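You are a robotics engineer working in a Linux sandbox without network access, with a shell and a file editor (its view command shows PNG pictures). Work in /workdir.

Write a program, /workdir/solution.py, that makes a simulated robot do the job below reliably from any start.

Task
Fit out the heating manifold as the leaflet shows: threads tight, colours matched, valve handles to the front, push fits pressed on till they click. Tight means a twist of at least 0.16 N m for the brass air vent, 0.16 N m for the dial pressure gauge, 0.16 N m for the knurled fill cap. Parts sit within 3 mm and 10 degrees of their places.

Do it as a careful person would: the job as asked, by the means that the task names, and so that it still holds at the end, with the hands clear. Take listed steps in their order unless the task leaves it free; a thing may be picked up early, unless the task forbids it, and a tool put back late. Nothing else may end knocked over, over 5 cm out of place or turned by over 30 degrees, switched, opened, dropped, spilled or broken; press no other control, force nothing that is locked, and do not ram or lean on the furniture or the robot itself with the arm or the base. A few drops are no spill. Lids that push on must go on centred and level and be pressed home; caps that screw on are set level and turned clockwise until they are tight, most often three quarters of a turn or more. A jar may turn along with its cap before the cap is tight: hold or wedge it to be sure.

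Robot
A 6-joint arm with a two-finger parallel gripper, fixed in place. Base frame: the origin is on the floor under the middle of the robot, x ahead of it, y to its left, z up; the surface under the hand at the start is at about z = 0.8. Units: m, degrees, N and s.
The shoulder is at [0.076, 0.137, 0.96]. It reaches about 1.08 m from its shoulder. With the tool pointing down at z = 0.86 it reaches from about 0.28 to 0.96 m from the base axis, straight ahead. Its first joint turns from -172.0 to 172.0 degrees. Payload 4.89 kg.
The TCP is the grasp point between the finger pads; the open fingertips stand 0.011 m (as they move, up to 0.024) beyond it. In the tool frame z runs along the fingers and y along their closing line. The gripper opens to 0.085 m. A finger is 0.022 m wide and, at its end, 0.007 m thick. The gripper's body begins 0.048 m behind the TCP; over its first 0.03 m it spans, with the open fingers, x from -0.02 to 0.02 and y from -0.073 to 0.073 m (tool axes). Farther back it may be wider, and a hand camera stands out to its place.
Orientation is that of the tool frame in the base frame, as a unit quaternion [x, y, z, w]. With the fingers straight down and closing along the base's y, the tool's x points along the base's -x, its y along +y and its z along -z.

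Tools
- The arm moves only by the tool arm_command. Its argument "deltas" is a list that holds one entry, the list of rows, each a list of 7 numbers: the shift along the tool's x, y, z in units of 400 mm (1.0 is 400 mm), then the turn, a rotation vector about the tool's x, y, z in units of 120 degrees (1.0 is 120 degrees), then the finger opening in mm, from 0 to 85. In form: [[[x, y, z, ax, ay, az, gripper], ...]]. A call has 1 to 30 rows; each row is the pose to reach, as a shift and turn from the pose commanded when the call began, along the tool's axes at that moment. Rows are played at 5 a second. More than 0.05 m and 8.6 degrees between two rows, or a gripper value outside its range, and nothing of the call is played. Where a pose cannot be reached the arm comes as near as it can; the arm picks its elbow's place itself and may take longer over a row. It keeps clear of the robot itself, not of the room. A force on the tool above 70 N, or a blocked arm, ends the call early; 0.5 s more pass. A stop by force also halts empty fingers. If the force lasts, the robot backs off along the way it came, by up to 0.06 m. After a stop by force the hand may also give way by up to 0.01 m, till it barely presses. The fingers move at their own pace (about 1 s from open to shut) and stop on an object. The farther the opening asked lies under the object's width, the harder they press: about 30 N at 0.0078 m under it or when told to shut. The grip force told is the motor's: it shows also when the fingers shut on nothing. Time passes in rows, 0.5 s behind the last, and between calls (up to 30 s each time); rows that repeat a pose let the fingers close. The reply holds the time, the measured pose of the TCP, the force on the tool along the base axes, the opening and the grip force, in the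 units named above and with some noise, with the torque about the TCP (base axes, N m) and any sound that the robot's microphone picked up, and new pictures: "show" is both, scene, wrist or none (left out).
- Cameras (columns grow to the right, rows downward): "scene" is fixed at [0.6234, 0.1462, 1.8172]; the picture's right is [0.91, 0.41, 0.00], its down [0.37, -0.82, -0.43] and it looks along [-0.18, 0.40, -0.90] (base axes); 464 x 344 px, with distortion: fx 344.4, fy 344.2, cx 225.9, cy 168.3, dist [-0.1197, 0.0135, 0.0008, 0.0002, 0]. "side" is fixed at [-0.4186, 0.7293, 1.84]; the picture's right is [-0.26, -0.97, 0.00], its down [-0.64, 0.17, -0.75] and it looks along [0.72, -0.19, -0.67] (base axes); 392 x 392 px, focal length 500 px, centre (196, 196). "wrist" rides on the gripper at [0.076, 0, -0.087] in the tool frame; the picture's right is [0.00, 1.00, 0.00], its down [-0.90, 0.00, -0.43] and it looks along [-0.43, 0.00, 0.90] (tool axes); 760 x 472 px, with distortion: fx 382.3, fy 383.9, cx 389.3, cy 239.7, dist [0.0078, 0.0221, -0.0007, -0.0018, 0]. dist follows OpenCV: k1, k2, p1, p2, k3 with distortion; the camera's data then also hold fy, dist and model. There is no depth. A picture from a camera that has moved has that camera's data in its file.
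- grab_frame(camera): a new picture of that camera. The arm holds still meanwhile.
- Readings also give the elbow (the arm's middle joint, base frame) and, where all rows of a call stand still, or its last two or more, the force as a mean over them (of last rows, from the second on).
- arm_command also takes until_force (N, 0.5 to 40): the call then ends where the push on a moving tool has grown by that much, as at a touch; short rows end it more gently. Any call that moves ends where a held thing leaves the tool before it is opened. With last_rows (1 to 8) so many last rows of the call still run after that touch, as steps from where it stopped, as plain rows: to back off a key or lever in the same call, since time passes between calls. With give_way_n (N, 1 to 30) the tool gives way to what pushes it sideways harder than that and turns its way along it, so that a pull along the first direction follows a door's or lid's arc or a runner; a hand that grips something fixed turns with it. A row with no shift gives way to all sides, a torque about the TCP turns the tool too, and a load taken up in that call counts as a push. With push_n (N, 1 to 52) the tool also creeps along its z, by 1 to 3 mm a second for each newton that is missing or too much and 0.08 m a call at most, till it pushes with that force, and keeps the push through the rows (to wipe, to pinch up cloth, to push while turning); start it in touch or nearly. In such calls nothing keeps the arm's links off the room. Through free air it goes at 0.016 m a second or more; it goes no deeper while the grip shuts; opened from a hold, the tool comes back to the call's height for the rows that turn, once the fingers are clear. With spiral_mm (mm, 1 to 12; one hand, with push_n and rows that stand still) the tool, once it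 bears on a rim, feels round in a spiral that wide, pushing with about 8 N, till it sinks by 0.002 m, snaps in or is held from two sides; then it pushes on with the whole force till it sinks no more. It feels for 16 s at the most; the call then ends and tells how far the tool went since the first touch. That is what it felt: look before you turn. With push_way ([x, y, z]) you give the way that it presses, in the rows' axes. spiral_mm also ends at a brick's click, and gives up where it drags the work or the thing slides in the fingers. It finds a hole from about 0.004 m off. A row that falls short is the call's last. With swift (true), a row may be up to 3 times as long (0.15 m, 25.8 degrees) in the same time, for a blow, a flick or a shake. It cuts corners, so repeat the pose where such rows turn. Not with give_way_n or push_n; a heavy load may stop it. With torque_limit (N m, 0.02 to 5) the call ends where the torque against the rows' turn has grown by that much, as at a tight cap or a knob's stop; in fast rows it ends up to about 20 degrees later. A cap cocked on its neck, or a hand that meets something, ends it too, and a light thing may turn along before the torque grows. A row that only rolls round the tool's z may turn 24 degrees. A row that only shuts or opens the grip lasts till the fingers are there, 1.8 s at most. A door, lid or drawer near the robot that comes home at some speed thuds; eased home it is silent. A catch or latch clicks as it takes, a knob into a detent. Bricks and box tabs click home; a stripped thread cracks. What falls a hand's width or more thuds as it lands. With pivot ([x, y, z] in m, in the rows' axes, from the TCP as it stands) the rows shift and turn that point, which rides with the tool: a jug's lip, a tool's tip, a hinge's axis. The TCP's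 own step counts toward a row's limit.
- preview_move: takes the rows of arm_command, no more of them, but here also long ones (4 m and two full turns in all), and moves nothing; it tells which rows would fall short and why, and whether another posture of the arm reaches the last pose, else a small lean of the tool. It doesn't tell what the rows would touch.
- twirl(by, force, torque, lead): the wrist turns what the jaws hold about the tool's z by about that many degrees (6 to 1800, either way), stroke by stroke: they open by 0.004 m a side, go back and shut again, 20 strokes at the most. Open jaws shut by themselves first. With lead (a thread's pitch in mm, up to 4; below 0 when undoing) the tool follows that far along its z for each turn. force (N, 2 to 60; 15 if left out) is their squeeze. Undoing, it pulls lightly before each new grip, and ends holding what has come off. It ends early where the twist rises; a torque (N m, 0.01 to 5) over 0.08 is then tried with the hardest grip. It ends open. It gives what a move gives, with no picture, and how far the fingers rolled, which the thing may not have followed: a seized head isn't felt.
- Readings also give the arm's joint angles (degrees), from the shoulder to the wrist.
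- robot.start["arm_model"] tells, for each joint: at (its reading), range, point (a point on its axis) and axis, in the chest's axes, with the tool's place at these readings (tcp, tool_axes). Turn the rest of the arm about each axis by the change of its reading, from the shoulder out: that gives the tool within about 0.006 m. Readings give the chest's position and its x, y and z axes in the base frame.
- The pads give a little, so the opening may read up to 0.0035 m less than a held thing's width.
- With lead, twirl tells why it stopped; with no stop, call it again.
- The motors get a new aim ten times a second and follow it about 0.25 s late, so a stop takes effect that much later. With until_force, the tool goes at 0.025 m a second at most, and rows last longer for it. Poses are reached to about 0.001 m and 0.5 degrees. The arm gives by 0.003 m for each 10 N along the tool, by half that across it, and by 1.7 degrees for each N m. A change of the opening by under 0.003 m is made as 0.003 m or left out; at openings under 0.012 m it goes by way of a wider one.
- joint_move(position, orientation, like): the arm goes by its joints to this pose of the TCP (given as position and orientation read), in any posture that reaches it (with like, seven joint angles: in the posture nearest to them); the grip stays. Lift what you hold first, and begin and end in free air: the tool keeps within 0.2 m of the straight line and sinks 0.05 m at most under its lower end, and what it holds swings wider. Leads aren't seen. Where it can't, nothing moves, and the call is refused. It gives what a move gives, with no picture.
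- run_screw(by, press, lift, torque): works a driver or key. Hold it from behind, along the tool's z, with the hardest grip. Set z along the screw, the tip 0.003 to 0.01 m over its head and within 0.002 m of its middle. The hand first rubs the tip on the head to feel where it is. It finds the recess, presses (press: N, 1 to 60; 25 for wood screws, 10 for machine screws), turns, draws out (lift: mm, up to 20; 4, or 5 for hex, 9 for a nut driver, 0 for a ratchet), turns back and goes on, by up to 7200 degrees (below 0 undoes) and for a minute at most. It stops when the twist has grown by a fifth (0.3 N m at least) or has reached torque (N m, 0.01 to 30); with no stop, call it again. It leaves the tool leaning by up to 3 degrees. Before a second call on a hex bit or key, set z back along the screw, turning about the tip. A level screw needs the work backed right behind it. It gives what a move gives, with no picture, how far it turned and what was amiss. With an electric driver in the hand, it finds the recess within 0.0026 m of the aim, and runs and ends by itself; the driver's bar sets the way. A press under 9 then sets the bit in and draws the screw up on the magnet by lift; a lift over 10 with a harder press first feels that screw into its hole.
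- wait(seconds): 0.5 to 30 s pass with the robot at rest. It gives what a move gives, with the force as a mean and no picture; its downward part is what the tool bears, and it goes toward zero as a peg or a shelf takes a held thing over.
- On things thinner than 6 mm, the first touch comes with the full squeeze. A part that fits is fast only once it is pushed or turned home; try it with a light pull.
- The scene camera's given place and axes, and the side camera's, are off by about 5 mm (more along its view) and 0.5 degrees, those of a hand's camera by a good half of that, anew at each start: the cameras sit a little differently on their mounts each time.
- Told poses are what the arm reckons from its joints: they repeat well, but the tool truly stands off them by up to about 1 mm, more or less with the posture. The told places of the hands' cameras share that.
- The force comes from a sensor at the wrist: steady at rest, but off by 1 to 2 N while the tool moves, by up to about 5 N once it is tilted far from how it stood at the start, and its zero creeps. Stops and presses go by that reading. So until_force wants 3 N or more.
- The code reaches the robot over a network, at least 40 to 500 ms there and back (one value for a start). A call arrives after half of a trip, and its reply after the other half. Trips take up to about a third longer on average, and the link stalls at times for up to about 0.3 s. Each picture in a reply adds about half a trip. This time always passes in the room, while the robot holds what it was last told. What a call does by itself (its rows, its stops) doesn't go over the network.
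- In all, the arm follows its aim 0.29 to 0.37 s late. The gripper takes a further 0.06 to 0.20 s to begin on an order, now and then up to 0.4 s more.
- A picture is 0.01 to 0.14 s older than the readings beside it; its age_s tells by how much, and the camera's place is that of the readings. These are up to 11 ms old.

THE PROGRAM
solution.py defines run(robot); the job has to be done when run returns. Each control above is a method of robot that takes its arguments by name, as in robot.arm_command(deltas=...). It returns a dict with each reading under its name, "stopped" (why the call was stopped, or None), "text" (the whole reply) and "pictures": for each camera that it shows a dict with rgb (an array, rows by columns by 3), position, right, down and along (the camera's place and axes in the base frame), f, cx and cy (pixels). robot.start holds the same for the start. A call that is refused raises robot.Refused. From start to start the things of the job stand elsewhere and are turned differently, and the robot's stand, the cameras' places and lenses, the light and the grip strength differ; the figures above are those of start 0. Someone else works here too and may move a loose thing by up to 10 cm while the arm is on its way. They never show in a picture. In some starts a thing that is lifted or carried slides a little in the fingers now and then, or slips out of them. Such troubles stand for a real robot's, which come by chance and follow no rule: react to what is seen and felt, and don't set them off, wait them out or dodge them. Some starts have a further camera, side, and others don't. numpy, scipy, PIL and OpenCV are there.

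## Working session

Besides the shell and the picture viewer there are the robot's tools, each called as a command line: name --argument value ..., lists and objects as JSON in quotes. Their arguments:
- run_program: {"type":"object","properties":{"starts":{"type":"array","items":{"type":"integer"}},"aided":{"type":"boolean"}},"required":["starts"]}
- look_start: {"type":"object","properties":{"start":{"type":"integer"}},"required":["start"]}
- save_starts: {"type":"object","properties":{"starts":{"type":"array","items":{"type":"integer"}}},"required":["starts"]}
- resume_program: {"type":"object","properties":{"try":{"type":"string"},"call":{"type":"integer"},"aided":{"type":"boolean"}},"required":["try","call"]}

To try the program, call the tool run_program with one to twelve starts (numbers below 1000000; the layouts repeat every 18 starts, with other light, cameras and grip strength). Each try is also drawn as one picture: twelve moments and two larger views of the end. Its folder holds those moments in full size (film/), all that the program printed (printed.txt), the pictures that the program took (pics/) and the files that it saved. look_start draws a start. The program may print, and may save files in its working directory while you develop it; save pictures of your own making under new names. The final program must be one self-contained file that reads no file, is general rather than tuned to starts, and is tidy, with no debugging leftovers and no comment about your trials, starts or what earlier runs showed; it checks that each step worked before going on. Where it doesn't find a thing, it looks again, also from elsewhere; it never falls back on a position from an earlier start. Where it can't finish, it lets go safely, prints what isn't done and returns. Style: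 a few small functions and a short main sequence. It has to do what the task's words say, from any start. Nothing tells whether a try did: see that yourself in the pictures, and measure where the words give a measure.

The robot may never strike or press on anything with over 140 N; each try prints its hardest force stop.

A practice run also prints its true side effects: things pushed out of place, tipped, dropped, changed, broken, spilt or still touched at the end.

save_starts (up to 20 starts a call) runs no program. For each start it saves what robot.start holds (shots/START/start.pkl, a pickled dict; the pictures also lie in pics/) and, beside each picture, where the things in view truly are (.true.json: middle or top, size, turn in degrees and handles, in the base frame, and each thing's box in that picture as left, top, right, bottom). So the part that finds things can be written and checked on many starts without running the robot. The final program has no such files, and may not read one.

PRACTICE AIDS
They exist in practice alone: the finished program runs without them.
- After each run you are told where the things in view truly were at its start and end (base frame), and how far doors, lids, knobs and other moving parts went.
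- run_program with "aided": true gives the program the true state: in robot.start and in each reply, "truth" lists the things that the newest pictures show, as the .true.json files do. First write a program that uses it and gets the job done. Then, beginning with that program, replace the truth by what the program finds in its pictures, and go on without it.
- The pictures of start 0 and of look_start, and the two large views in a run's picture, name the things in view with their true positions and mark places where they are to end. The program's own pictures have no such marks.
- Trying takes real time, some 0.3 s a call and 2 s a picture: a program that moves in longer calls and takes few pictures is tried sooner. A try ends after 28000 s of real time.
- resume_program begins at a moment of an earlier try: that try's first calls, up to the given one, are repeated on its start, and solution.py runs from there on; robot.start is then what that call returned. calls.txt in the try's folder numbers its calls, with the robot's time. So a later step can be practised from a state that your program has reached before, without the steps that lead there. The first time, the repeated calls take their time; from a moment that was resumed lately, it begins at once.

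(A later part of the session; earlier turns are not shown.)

```bash
cd /workdir/dev/src; cat 40_parts* 45_find* 50_cloud*
```

```text
# ---------------------------------------------------------------- the parts

class Shape:
    """A turned part. Its profile runs from foot to top: height and radius in mm, and the material that follows.

    telling names the materials to search for, hold the heights between which the fingers may take it, and sure
    the quality from which a fit is believed. A valve's handle is a box, given by its middle and half its size.
    """

    def __init__(self, profile, telling, hold, sure, handle=None, sunk=-1.0):
        self.profile, self.handle, self.sunk = np.array([row[:2] for row in profile]) * MM, handle, sunk
        self.length, self.radius = self.profile.max(0)
        self.middle, self.hold, self.sure = self.length / 2 * Z, np.array(hold) * MM, sure
        spots = []
        for start, end, row in zip(self.profile, self.profile[1:], profile):
            count = int(norm(end - start) / 0.0025) + 1
            spots += [(*start + (end - start) * (k + 0.5) / count, *unit(end - start), norm(end - start) / count, row[2])
                      for k in range(count)]
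        *columns, materials = zip(*spots)
        self.spots = np.array(columns)  # height, radius, slope along z and outward, length
        height, radius, rise, spread, length = self.spots
        area = np.cumsum(radius * length)
        picks = np.searchsorted(area, np.linspace(0, area[-1], 242)[1:-1])
        outward = axis(turn(Z, np.arange(len(picks)) * 137.5), 0)
        self.skin = outward * radius[picks, None] + np.outer(height[picks], Z)
        self.normals = outward * rise[picks, None] - np.outer(spread[picks], Z)
        materials = np.array(materials)[picks].tolist()
        if handle is not None:
            faces = np.repeat([X, -X, Y, -Y], 12, 0)
            across = np.tile(grid([0], [0], np.linspace(-0.9, 0.9, 12)), (4, 1))
            self.skin = np.vstack([self.skin, handle[0] + handle[1] * (faces + across)])
            self.normals, materials = np.vstack([self.normals, faces]), materials + [telling[0]] * len(faces)
        self.materials = np.array([list(MATERIALS).index(name) for name in materials])
        self.telling = [list(MATERIALS).index(name) for name in telling]
        self.patches = np.float32([np.equal(materials, name) for name in sorted(set(materials) - {"any"})]).T

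    def contains(self, points, margin):
        """Whether points lie in the part when that is made so much thicker."""
        height, radii = points[..., 2], self.profile[1:-1]
        inside = norm(points[..., :2]) < np.interp(height, *radii.T) + margin
        inside &= abs(height - self.length / 2) < self.length / 2 + margin
        if self.handle is not None:
            inside |= (abs(points - self.handle[0]) < self.handle[1] + margin).all(-1)
        return inside

    def outline(self, eye, whole=False):
        """Points and tangents on the rims and the silhouette that show from the eye."""
        rims = self.profile[1:-1]
        points = [(around(24) * rims[:, 1, None, None] + Z * rims[:, 0, None, None]).reshape(-1, 3)]
        tangents = [np.tile(np.cross(Z, around(24)), (len(rims), 1))]
        height, radius, rise, spread, _ = self.spots[:, self.spots[2] > 0.3]
        cosine = (radius + spread / rise * (eye[2] - height)) / max(norm(eye[:2]), 1e-6)
        for side in (1, -1):
            bearing = np.arctan2(eye[1], eye[0]) + side * np.arccos(np.clip(cosine, -1, 1))
            outward = np.stack([np.cos(bearing), np.sin(bearing), 0 * bearing], -1)
            points.append((outward * radius[:, None] + np.outer(height, Z))[abs(cosine) < 1])
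            tangents.append((outward * spread[:, None] + np.outer(rise, Z))[abs(cosine) < 1])
        if self.handle is not None:
            for index, count in ((1, 3), (2, 10)):
                ranges = [np.linspace(-0.7, 0.7, count) if k == index else (-1, 1) for k in range(3)]
                points.append(self.handle[0] + self.handle[1] * grid(*ranges))
                tangents.append(np.tile(np.eye(3)[index], (4 * count, 1)))
        points, tangents = np.vstack(points), np.vstack(tangents)
        rays = points + unit(eye - points) * np.array([1, 2, 4, 7, 11, 16, 23, 32])[:, None, None] * MM
        shown = ~self.contains(rays, -0.15 * MM).any(0) & ((points[:, 2] > self.sunk) | whole)
        return points[shown], tangents[shown]


def valve(colour):
    return Shape([(0, 0, "any"), (0, 8.3, "steel"), (0, 12.7, "steel"), (3, 13.2, colour), (10, 13.2, "steel"),
                  (23, 11.3, "steel"), (24.5, 13, "steel"), (35.5, 13, "steel"), (37, 11.3, "steel"),
                  (50, 13.2, colour), (57, 13.2, "steel"), (60, 12.7, "steel"), (60, 8.3, "any"), (60, 0, "")],
                 [colour, "steel"], (0, 60), 0.85, np.array([[22.7, 0, 30], [2.3, 6, 15.7]]) * MM)


def tail(colour):
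    return Shape([(0, 0, "any"), (0, 7.5, "any"), (35, 7.5, colour), (65, 7.5, "copper"), (90, 7.5, "copper"),
                  (90, 6.4, "any"), (90, 0, "")], [colour, "copper"], (50, 90), 1.1, sunk=0.037)


VENT = Shape([(0, 0, "brass"), (0, 5.8, "brass"), (10, 5.8, "brass"), (10, 10.3, "brass"), (18, 10.3, "brass"),
              (22, 15.8, "brass"), (55, 15.8, "brass"), (59.5, 4.7, "black"), (67, 4.7, "black"), (67, 0, "")],
             ["brass"], (22, 55), 0.85)
GAUGE = Shape([(0, 0, "brass"), (0, 5.8, "brass"), (10, 5.8, "brass"), (10, 9.3, "brass"), (24, 9.3, "black"),
               (24, 21.8, "black"), (43, 21.8, "black"), (44, 20.4, "white"), (44, 0, "")],
              ["black", "white"], (24, 43), 0.72)
FILL_CAP = Shape([(0, 0, "black"), (0, 5.5, "brass"), (0, 13.2, "brass"), (15, 13.2, "brass"), (17, 11.3, "brass"),
                  (17, 0, "")], ["brass"], (1, 15), 1.15)
CAP = Shape([(0, 0, "any"), (0, 8.3, "white"), (0, 11.8, "white"), (2, 12.4, "any"), (5.5, 12.4, "white"),
             (22.5, 12.4, "white"), (26, 9.7, "white"), (26, 0, "")], ["white"], (2, 23), 1.33)


@dataclass(eq=False)
class Part:
    """One part of the job. Its foot meets the port at the height entry, slips in to ready and is home at seat.

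    quality tells how well it was seen at its pose, hidden that it does not show from where the hand sets out for it.
    """
    name: str
    shape: Shape
    port: int
    entry: float
    ready: float
    seat: float
    threaded: bool = False
    pose: np.ndarray = None
    quality: float = 0.0
    hidden: bool = False
    in_port: bool = False
    fast: bool = False
    done: bool = False


def leaflet():
    """The parts in the order of the leaflet's steps."""
    colours = list(enumerate(["red", "blue", "yellow"], 1))
    return ([Part("air vent", VENT, 0, 0.0629, 0.0585, 0.0535, True),
             Part("pressure gauge", GAUGE, 4, 0.0629, 0.0585, 0.0535, True),
             Part("fill cap", FILL_CAP, 5, 0.0675, 0.0615, 0.0565, True)]
            + [Part(f"{colour} valve", valve(colour), port, 0.076, 0.064, 0.0575) for port, colour in colours]
            + [Part(f"{colour} tail", tail(colour), port, 0.1175, 0.0985, 0.0975) for port, colour in colours]
            + [Part(f"cap on the {colour} tail", CAP, port, 0.1875, 0.169, 0.1675) for port, colour in colours])


# ---------------------------------------------------------------- finding parts

RANDOM = np.random.default_rng(0)
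UPRIGHT = turn(Z, np.zeros(5))


def toppled(shape):
    """The other stances that the part may rest in: lying, leaning and, if it is squat, upside down."""
    stances = np.concatenate([turn(around(16), 90), turn(around(8), 55), turn(around(6), 27), turn(X[None], 180)])
    return stances if shape.length < 3 * shape.radius else stances[:-1]


def board_tone(views, bench):
    points = place(bench, grid(np.linspace(-0.32, 0.32, 33), np.linspace(-0.17, -0.07, 11), [BOARD]))
    pixels = [view.project(points) for view in views]
    return np.median(np.vstack([sample(view.tones, at)[sample(view.free, at) > 0]
                                for view, at in zip(views, pixels)]), 0)


def floor_under(bench, points, margin=0.0):
    """The height of the manifold's plate, the board or the table under the points."""
    x, y, _ = np.moveaxis(local(bench, points), -1, 0)
    on_plate = (abs(x) < 0.175 + margin) & (abs(y) < 0.05 + margin)
    on_board = (abs(x) < 0.33 + margin) & (abs(y + 0.035) < 0.14 + margin)
    return origin(bench)[2] + np.where(on_plate, 0, np.where(on_board, BOARD, TABLE))


def in_manifold(bench, points):
    at = local(bench, points)
    return (abs(at[..., 0]) < 0.18) & (abs(at[..., 1]) < 0.02)


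def colour_score(views, shape, poses):
    """How well the colours in the views suit the part at each pose: its own on it, and others just round it."""
    sizes = shape.patches.sum(0)
    sums = np.zeros((4,) + poses.shape[:-2] + sizes.shape)
    for index, view in enumerate(views):
        some, seen = slice(index % 2, None, 2), np.linalg.inv(view.camera) @ poses
        points, normals = place(seen, shape.skin[some]), shape.normals[some] @ np.swapaxes(seen[..., :3, :3], -1, -2)
        facing = -dot(unit(points), normals)
        front, rim = (facing > 0.25) * facing, abs(facing) < 0.25
        likeness, free = view.evidence(view.pixels(points + normals * rim[..., None] * 0.003), shape.materials[some])
        sums += np.stack([front * free * likeness, front * (0.3 + 0.7 * free),
                          rim * free * np.maximum(likeness, 0), rim * free]) @ shape.patches[some]
    on, off = sums[::2] / (sums[1::2] + 0.01 * len(views) * sizes)
    return (on - 0.6 * off) @ (sizes ** 0.5 / (sizes ** 0.5).sum())


def bare_share(views, shape, pose):
    """The share of the part's surroundings in the views that is bare board or table."""
    points, normals, bare, shown = place(pose, shape.skin), shape.normals @ pose[:3, :3].T, 0, 1
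    for view in views:
        rim = abs(dot(unit(points - origin(view.camera)), normals)) < 0.25
        likeness, free = view.evidence(view.project(points[rim] + 0.003 * normals[rim]), np.array([[0], [1]]))
        bare, shown = bare + (free * (likeness.max(0) > 0)).sum(), shown + free.sum()
    return bare / shown


def ring_contrast(views, pose):
    """How much darker a cap is at the grey ring by its foot than just above and below it, which tells its ends apart."""
    outward, contrasts = around(36), [0.0]
    rings = place(pose, outward * CAP.radius + np.array([1, 3.7, 9])[:, None, None] * MM * Z)
    for view in views:
        pixels = view.project(rings)
        below, ring, above = sample(view.tones, pixels)[..., 0]
        shown = dot(unit(origin(view.camera) - rings[1]), outward @ pose[:3, :3].T) * sample(view.free, pixels[1]) > 0.2
        contrasts += np.clip(np.minimum(above, below + 0.15) - ring, -0.1, 0.3)[shown].tolist()
    return np.mean(contrasts)


def twisted(views, shape, pose):
    """A valve's pose, turned about its axis to where the long edges and the colour of its handle show best."""
    (middle, half), poses, scores = shape.handle, pose @ turn(Z, np.arange(360)), 0
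    line = middle + np.outer(np.linspace(-0.8, 0.8, 9), half[2] * Z)
    for view in views:
        sight = unit((local(poses, origin(view.camera)[None]) - line) * [1, 1, 0])
        outward = np.array([np.cross(sight, Z), np.cross(Z, sight)])
        edges = line + np.sign(outward) * (half[1] - half[0]) * Y + half[0] * outward
        shown = (dot(edges, sight) > 0) | (abs(dot(edges, outward)) > shape.radius)
        deep, inner, outer = (view.project(place(poses, edges + k * MM * outward)) for k in (-1.5, -1, 1))
        likeness, free = view.evidence(deep, shape.telling[0])
        contrast = norm((sample(view.tones, inner) - sample(view.tones, outer)) * CONTRAST)
        scores = scores + (shown * free * contrast / (contrast + 0.3) * np.maximum(likeness + 1, 0)).sum((0, -1))
    return poses[np.argmax(scores)]


def seeds(views, bench, shape, count):
    """The places on the bench where the part's telling colours stand out most."""
    flat = grid(np.arange(-0.55, 0.55, 0.004), np.arange(-0.45, 0.3, 0.004), [0]).reshape(275, -1, 3)
    found, size = [], np.sqrt(shape.radius * shape.length / 2) / 0.008
    for height in BOARD + np.array([shape.radius, shape.length * 0.6]):
        points, total, seen = place(bench, flat + height * Z), 0, 1.0
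        for view in views:
            likeness, free = view.evidence(view.project(points), np.array(shape.telling)[:, None, None])
            total, seen = total + free * np.maximum([likeness[0], likeness.max(0)], -0.5), seen + free
        means = np.where(in_manifold(bench, points), -0.5, total / seen)
        contrast = sum(cv2.GaussianBlur(mean, (0, 0), size) - cv2.GaussianBlur(mean, (0, 0), 3 * size) for mean in means)
        peaks = (contrast == cv2.dilate(contrast, np.ones((7, 7)))) & (contrast > 0)
        found += zip(contrast[peaks], points[peaks])
    places = []
    for _, point in sorted(found, key=lambda peak: -peak[0]):
        if all(norm((point - other)[:2]) > 0.02 for other in places):
            places.append(point)
    return places[:count]


def guesses_near(views, bench, shape, seed, stances):
    """For each stance the part's best pose near the seed, by colour alone, best first. The best of many are varied."""
    count, sway = 40 if shape.handle is None else 160, 0.1 * (stances is not UPRIGHT)
    scatter = RANDOM.normal(0, 0.3 * shape.length, (len(stances), count, 3)) * RANDOM.random((count, 1)) ** 0.5
    middles = shift(seed + scatter) @ stances[:, None] @ turn(Z, RANDOM.uniform(0, 360, count))
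    for spread in (1, 0.8, 0.6, 0.4, 0.3, 0.2, 0):
        poses = middles @ shift(-shape.middle)
        skin = place(poses, shape.skin[::2])
        poses[..., 2, 3] += (floor_under(bench, skin, -0.003) - skin[..., 2]).max(-1)
        scores = colour_score(views, shape, poses) - 5 * in_manifold(bench, skin).mean(-1)
        best = np.take_along_axis(poses, np.argsort(-scores)[:, :2, None, None], 1)
        changes = RANDOM.normal(0, spread, (len(stances), 2, 10, 6)) * [0.005, 0.005, 0.005, sway, sway, 0.6]
        changes[:, :, 0] = 0
        middles = (best[:, :, None] @ shift(shape.middle) @ step(changes)).reshape(len(stances), -1, 4, 4)
    scores = scores.max(1)
    return scores.max(), best[np.argsort(-scores)[:6], 0]


def settle(views, shape, guesses, reaches=(4, 3, 2, 2)):
    """Fits the part's outline to the views from each guess. Returns the best fit's quality and pose."""
    spread, results = [0.005, 0.005, 0.005, 0.15, 0.15, 0 if shape.handle is None else 0.3], []
    for guess in guesses:
        pose, _, support = fit(views, shape.outline, guess, guess @ shift(shape.middle), spread, reaches)
        quality = support + 0.3 * colour_score(views, shape, pose) + 0.5 * bare_share(views, shape, pose)
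        results.append((quality + (1.5 * ring_contrast(views, pose) if shape is CAP else 0), pose))
    quality, pose = max(results, key=lambda result: result[0])
    return quality, pose if shape.handle is None else twisted(views, shape, pose)


def best_views(views, point, count=6):
    """The nearest views that show the point."""
    showing = [view for view in views if sample(view.free, view.project(point))]
    return sorted(showing, key=lambda view: norm(origin(view.camera) - point))[:count]


def middle_of(shape, pose):
    return origin(pose @ shift(shape.middle))


def swung(shape, pose, turns):
    """The pose after these turns about the part's middle."""
    return pose @ shift(shape.middle) @ turns @ shift(-shape.middle)


# ---------------------------------------------------------------- what stands in the way

class DepthMap:
    """Depths from two views, in a camera at the first one whose rows run along the line between them."""
    FOCAL, SIZE = 380.0, np.array([800, 500])

    def __init__(self, first, second):
        base = origin(second.camera) - origin(first.camera)
        along = axis(first.camera) + axis(second.camera)
        self.camera = frame(origin(first.camera), base, along - unit(base) * dot(along, unit(base)))
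        rays = np.dstack([*(np.indices(self.SIZE[::-1])[::-1] - self.SIZE[::-1, None, None][::-1] / 2) / self.FOCAL,
                          np.ones(self.SIZE[::-1])]) @ self.camera[:3, :3].T
        pixels = [view.project(origin(view.camera) + rays) for view in (first, second)]
        nearest = 16 * int(self.FOCAL * norm(base) / 0.16 / 16 + 1)
        left, right = (np.pad(sample(view.rgb, at), ((0, 0), (nearest, 0), (0, 0)))
                       for view, at in zip((first, second), pixels))
        matcher = cv2.StereoSGBM_create(0, nearest, 5, P1=300, P2=2400, disp12MaxDiff=1, preFilterCap=31,
                                        uniquenessRatio=12, speckleWindowSize=30, speckleRange=1)
        disparity = matcher.compute(left, right)[:, nearest:] / 16
        self.depth = self.FOCAL * norm(base) / np.maximum(disparity, 1)
        points = origin(self.camera) + rays * self.depth[..., None]
        good = (disparity > 8) & (sample(first.free, pixels[0]) * sample(second.free, second.project(points)) > 0)
        self.depth, self.points = np.float32(self.depth * good), thinned(points[good], 0.003)

    def compare(self, points):
        """Which points this map confirms, and which it sees through."""
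        seen = local(self.camera, points)
        pixels = np.round(seen[:, :2] / np.maximum(seen[:, 2:], 0.01) * self.FOCAL + self.SIZE / 2)
        depth = sample(self.depth, pixels)
        return abs(depth - seen[:, 2]) < 0.02 * seen[:, 2] ** 2, depth - seen[:, 2] > 0.03 * seen[:, 2] ** 2


def thinned(points, cell):
    return points[np.unique(np.int64(points // cell) @ [1 << 24, 1 << 12, 1], return_index=True)[1]]


def point_cloud(views, bench):
    """Points on whatever stands on the bench, as far as several pairs of views agree on them."""
    maps = [DepthMap(a, b) for a, b in zip(views, views[1:]) if 0.03 < norm(origin(a.camera) - origin(b.camera)) < 0.2]
    points = np.vstack([depths.points for depths in maps])
    points = points[(points[:, 2] > floor_under(bench, points, 0.005) + 0.007) & (norm(points - origin(bench)) < 0.75)]
    points = thinned(points, 0.003)
    confirmed, refuted = np.sum([depths.compare(points) for depths in maps], 0)
    low = points[:, 2] < floor_under(bench, points) + 0.02
    return points[confirmed >= 2 + low * (1 + 2 * refuted) + ~low * refuted // 3]


class Room:
    """What the arm must keep clear of: the bench top and a cloud of points on the things that stand on it."""

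    def __init__(self, bench, points):
        self.bench, self.fine, self.coarse = bench, cKDTree(points), cKDTree(thinned(points, 0.01))

    def gaps(self, centres, radii):
        """How far each set of balls stays from the things (up to 0.03), and from the bench top."""
        things, radii = 0.03, 1.12 * radii
        for tree, some in ((self.fine, radii < 0.015), (self.coarse, radii >= 0.015)):
            distances = tree.query(centres[..., some, :], distance_upper_bound=radii[some].max() + 0.03)[0]
            things = np.minimum(things, (distances - radii[some]).min(-1))
        return things, (centres[..., 2] - radii - floor_under(self.bench, centres, 0.004)).min(-1)
```

```bash
cd /workdir/dev/src; cat 60_motion* 70_plan*
```

```text
# ---------------------------------------------------------------- moving

CAMERA_AT, CAMERA_ALONG = np.array([0.076, 0, -0.087]), unit(np.array([-0.43, 0, 0.90]))
NO_BALLS = np.zeros((0, 4))


class Arm:
    """The robot's calls, in terms of poses."""

    def __init__(self, robot):
        self.robot, self.reply = robot, robot.start
        self.base = np.add(robot.start["chest position"], robot.start["arm_model"]["point"][0])
        self.opening = min(self.width, 85 * MM)
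        self.mount, self.balance = np.eye(4), 0.0
        self.held, self.load, self.heard = None, NO_BALLS, ""

    @property
    def pose(self):
        pose = shift(self.reply["position"])
        pose[:3, :3] = Rotation.from_quat(self.reply["orientation"]).as_matrix()
        return pose

    @property
    def joints(self):
        return np.delete(self.reply["joint angles"], 2)

    @property
    def width(self):
        return self.reply["gripper_width"]

    def carry(self, shape, held):
        """Notes the pose of the part in the hand, in the tool's frame; None if the hand is empty."""
        self.held, self.load = held, NO_BALLS
        if held is not None:
            self.load = np.c_[place(held, np.outer(np.linspace(0.2, 0.85, 4), shape.length * Z)), np.full(4, shape.radius)]

    def rows(self, steps, **options):
        """Plays shifts and turns, given in the tool's axes."""
        scale = np.repeat([1 / 0.4, 3 / (2 * np.pi)], 3)
        rows = [[*(six * scale).tolist(), round(float(self.opening) / MM, 2)] for six in steps]
        return self.note(self.robot.arm_command(deltas=[rows], **options))

    def note(self, reply):
        self.reply, self.heard = reply, self.heard + str(reply.get("heard", ""))
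        return reply

    def hold(self, count=2, **options):
        return self.rows(np.zeros((count, 6)), **options)

    def grip(self, opening):
        if opening != self.opening:
            self.opening = opening
            self.hold(2)

    def twirl(self, **options):
        self.note(self.robot.twirl(**options))
        self.opening = min(self.width, 85 * MM)
        return self.reply

    def follow(self, poses, **options):
        """Goes through the poses; tells whether it came to the end of them."""
        for first in range(0, len(poses), 30):
            if self.rows([step_between(self.pose, pose) for pose in poses[first:first + 30]], **options)["stopped"]:
                return False
        return True

    def move(self, goal, pace=0.02, **options):
        """Goes straight to the goal, so many metres a row."""
        way = step_between(self.pose, goal)
        count = int(max(norm(way[:3]) / pace, norm(way[3:]) / np.radians(6))) + 1
        return self.follow(self.pose @ step(np.outer(np.arange(1, count + 1) / count, way)), **options)

    def look(self):
        return View(self.hold(1, show="wrist")["pictures"]["wrist"], self.mount, self.balance, self.pose, self.width)

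    def gaps(self, room, joints, opening=None):
        balls = hand_balls(self.width if opening is None else opening)
        return room.gaps(*arm_balls(self.base, joints, np.vstack([balls, self.load])))

    def withdrawn(self, joints, back, height, inward):
        """The joints after drawing back along the tool, then up to a height and toward the base, as reach allows."""
        pose = links_at(self.base, joints)[3] @ shift(-back * Z)
        outward = unit((origin(pose) - self.base) * [1, 1, 0])
        moves = max(height - pose[2, 3], 0) * Z - np.outer(inward + np.arange(0, 0.3, 0.02), outward)
        return next((one for one in joints_for(self.base, shift(moves) @ pose) if np.isfinite(one[0])), joints)

    def ways(self, start, end, level):
        """Ways from joints to joints as lists of stops, from the straight one to long detours."""
        yield [start, end]
        for back, inward in ((0, 0), (0, 0.14), (0.1, 0), (0.1, 0.14)):
            for height in level + np.arange(0.1, 0.41, 0.06):
                out, home = ([joints, self.withdrawn(joints, back, 0, 0), self.withdrawn(joints, back, height, 0),
                              self.withdrawn(joints, back, height, inward)] for joints in (start, end))
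                yield out + home[::-1]

    def spaced(self, stops, paces):
        """Joint angles from stop to stop, so many metres apart along the tool's way as paces say."""
        fine = np.vstack([np.linspace(a, b, max(600 // len(stops), 8)) for a, b in zip(stops, stops[1:])])
        poses = links_at(self.base, fine)[3]
        turns = Rotation.from_matrix((np.linalg.inv(poses[:-1]) @ poses[1:])[:, :3, :3]).magnitude()
        lengths = np.maximum(norm(np.diff(origin(poses), axis=0)), turns * 0.32)
        paces = np.interp(np.linspace(0, 1, len(lengths)), np.linspace(0, 1, len(paces)), paces)
        effort = np.r_[0, np.cumsum(lengths / paces)]
        marks = np.linspace(0, effort[-1], int(effort[-1]) + 2)
        return np.stack([np.interp(marks, effort, angles) for angles in fine.T], -1)

    def travel(self, room, goal):
        """Goes to the goal by the best of several ways over and round the things in the room, slowly near them."""
        end, best = joints_for(self.base, goal), (np.inf,)
        if np.isnan(end[0]):
            raise Trouble("a pose is out of reach")
        for stops in self.ways(self.joints, end, origin(room.bench)[2]):
            way = self.spaced(stops, [0.015])
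            gaps = np.minimum(*self.gaps(room, way))
            along = 0.015 * np.minimum(np.arange(len(way)), np.arange(len(way))[::-1])
            risk = (np.maximum(np.minimum(0.025, min(gaps[0], gaps[-1]) + 0.25 * along) - gaps, 0) ** 2).sum() * 3e5
            best = min(best, (len(way) + risk, way, gaps), key=lambda one: one[0])
            if risk < 1:
                break
        _, way, gaps = best
        options = {"until_force": 8} if gaps.min() < 2 * MM else {}
        if not self.follow(links_at(self.base, self.spaced(way, np.clip(gaps * 1.5, 0.012, 0.04))[1:])[3], **options):
            raise Trouble("the arm was stopped on its way")
        if norm(step_between(self.pose, goal) * np.repeat([1, 0.1], 3)) > 0.008:
            raise Trouble("the arm did not get to its goal")

    def visit(self, room, target, distance, yaw=0, lean=0, opening=85 * MM):
        """Takes a picture of the target, from nearer the base or farther away if the place asked for is no good."""
        wish = (shift(target - origin(room.bench)) @ room.bench @ turn(Z, yaw) @ DOWN @ turn(Y, lean))
        across = unit(np.cross(target - self.base, Z))
        tips, extras = grid(np.arange(0, 46, 5), np.arange(0, 0.21, 0.04)).T
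        poses = (shift(target) @ turn(across, tips) @ shift(-target) @ wish
                 @ shift(-CAMERA_AT - np.outer(distance + extras, CAMERA_ALONG)))
        joints = joints_for(self.base, poses)
        for index in np.argsort(tips + 400 * extras):
            if np.isfinite(joints[index, 0]) and min(self.gaps(room, joints[index], 85 * MM)) > 0.02:
                self.travel(room, poses[index])
                self.grip(opening)
                return [self.look()]
        return []


# ---------------------------------------------------------------- choosing a grasp

AZIMUTHS = turn(Z, np.arange(0, 360, 15))
SPARE, SQUEEZE = 9 * MM, 10 * MM  # how much wider than a part the fingers open, and how much narrower they shut
APPROACH, LIFT, HOVER = 0.06, 0.045, 0.03


def grasps_on(shape):
    """Tool poses in the part's frame, by kind of hold and by azimuth, and how poor a hold each gives."""
    tip, line = tip_length(2 * shape.radius), np.arange(*shape.hold, MM)
    heights = np.arange(line[-1] + 0.003, line[0] - 0.004, -0.004)
    leans, heights, bites = grid(np.arange(-135, 136, 15), heights, np.array([0.35, 0.65]) * shape.radius).T
    holds = shift(np.outer(heights, Z)) @ frame(0 * X, X, -Z) @ turn(Y, leans) @ shift(np.outer(bites - tip, Z))
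    x, _, z = np.moveaxis(local(holds, np.outer(line, Z)), -1, 0)
    on_pads = (abs(x) < 0.011) & (z < tip) & (z > tip - 0.037)
    contact = np.maximum(on_pads.sum(-1), 1)
    lever = abs(on_pads @ line / contact - shape.length / 2)
    costs = (15 + 300 * lever) / contact + abs(leans) / 45 + (leans != 0) * 0.005 / bites
    grasps = AZIMUTHS @ holds[contact > 6, None]
    x, y, z = np.moveaxis(local(grasps, shape.skin), -1, 0)
    in_the_way = ((abs(x) < 0.014) & (z < tip + 1.5 * MM) & (abs(y) > shape.radius + MM)) | (z < -0.035)
    return grasps, np.where(in_the_way.any(-1), np.inf, costs[contact > 6, None])


def lifted(shape, pose):
    return shift((LIFT + max(shape.sunk, 0)) * Z) @ pose


def path_costs(arm, room, paths, opening, wanted=True):
    """How risky each path of tool poses is; infinite where it is out of reach, blocked or not wanted."""
    joints = joints_for(arm.base, paths)
    possible, risk = np.isfinite(joints).all((-1, -2)) & wanted, np.zeros(paths.shape[:-3])
    for index in range(paths.shape[-3]):
        if possible.any():
            things, floor = arm.gaps(room, joints[possible][:, index], opening)
            risk[possible] = np.maximum(risk[possible], 8 * np.exp(-things / 0.003) + 2 * np.exp(-floor / 0.002))
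            possible[possible] = (things > -1.5 * MM) & (floor > 0.5 * MM)
    stretch = np.exp((JOINT_LIMITS[0] - joints) / 10) + np.exp((joints - JOINT_LIMITS[1]) / 10)
    return np.where(possible, risk + stretch.max(-2).sum(-1), np.inf)


def pick_costs(arm, room, shape, pose, grasps, costs):
    """The costs of the grasps, with the risk of reaching in and lifting the part from this pose."""
    tools = (pose @ grasps)[..., None, :, :]
    paths = np.concatenate([tools @ shift(np.outer([0, 0.2, 0.5, 1], -APPROACH * Z)), lifted(shape, tools)], -3)
    return costs + path_costs(arm, room, paths, 2 * shape.radius + SPARE, np.isfinite(costs))


def place_costs(arm, room, shape, pose, grasps, rise, wanted):
    """The risk of setting the part down at this pose from so high above it."""
    paths = shift(np.outer([0, 0.5, 1], rise * Z)) @ (pose @ grasps)[..., None, :, :]
    return path_costs(arm, room, paths, 2 * shape.radius + SPARE, wanted)


def best_transfer(arm, room, shape, grasps, picks, goal, rise, spin):
    """The cost, the grasp and the goal of the best way to take a part to a goal, turned about its axis if spin."""
    if not spin:
        costs = picks + place_costs(arm, room, shape, goal, grasps, rise, np.isfinite(picks))
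        best = np.unravel_index(np.argmin(costs), costs.shape)
        return costs[best], grasps[best], goal
    places = place_costs(arm, room, shape, goal, grasps, rise, np.isfinite(picks).any(1)[:, None])
    places += angle(axis(goal @ grasps, 0), -axis(room.bench, 1)) / 300
    costs = picks[:, :, None] + places[:, None]
    hold, taken, put = np.unravel_index(np.argmin(costs), costs.shape)
    return costs[hold, taken, put], grasps[hold, taken], goal @ AZIMUTHS[put] @ np.linalg.inv(AZIMUTHS[taken])
```

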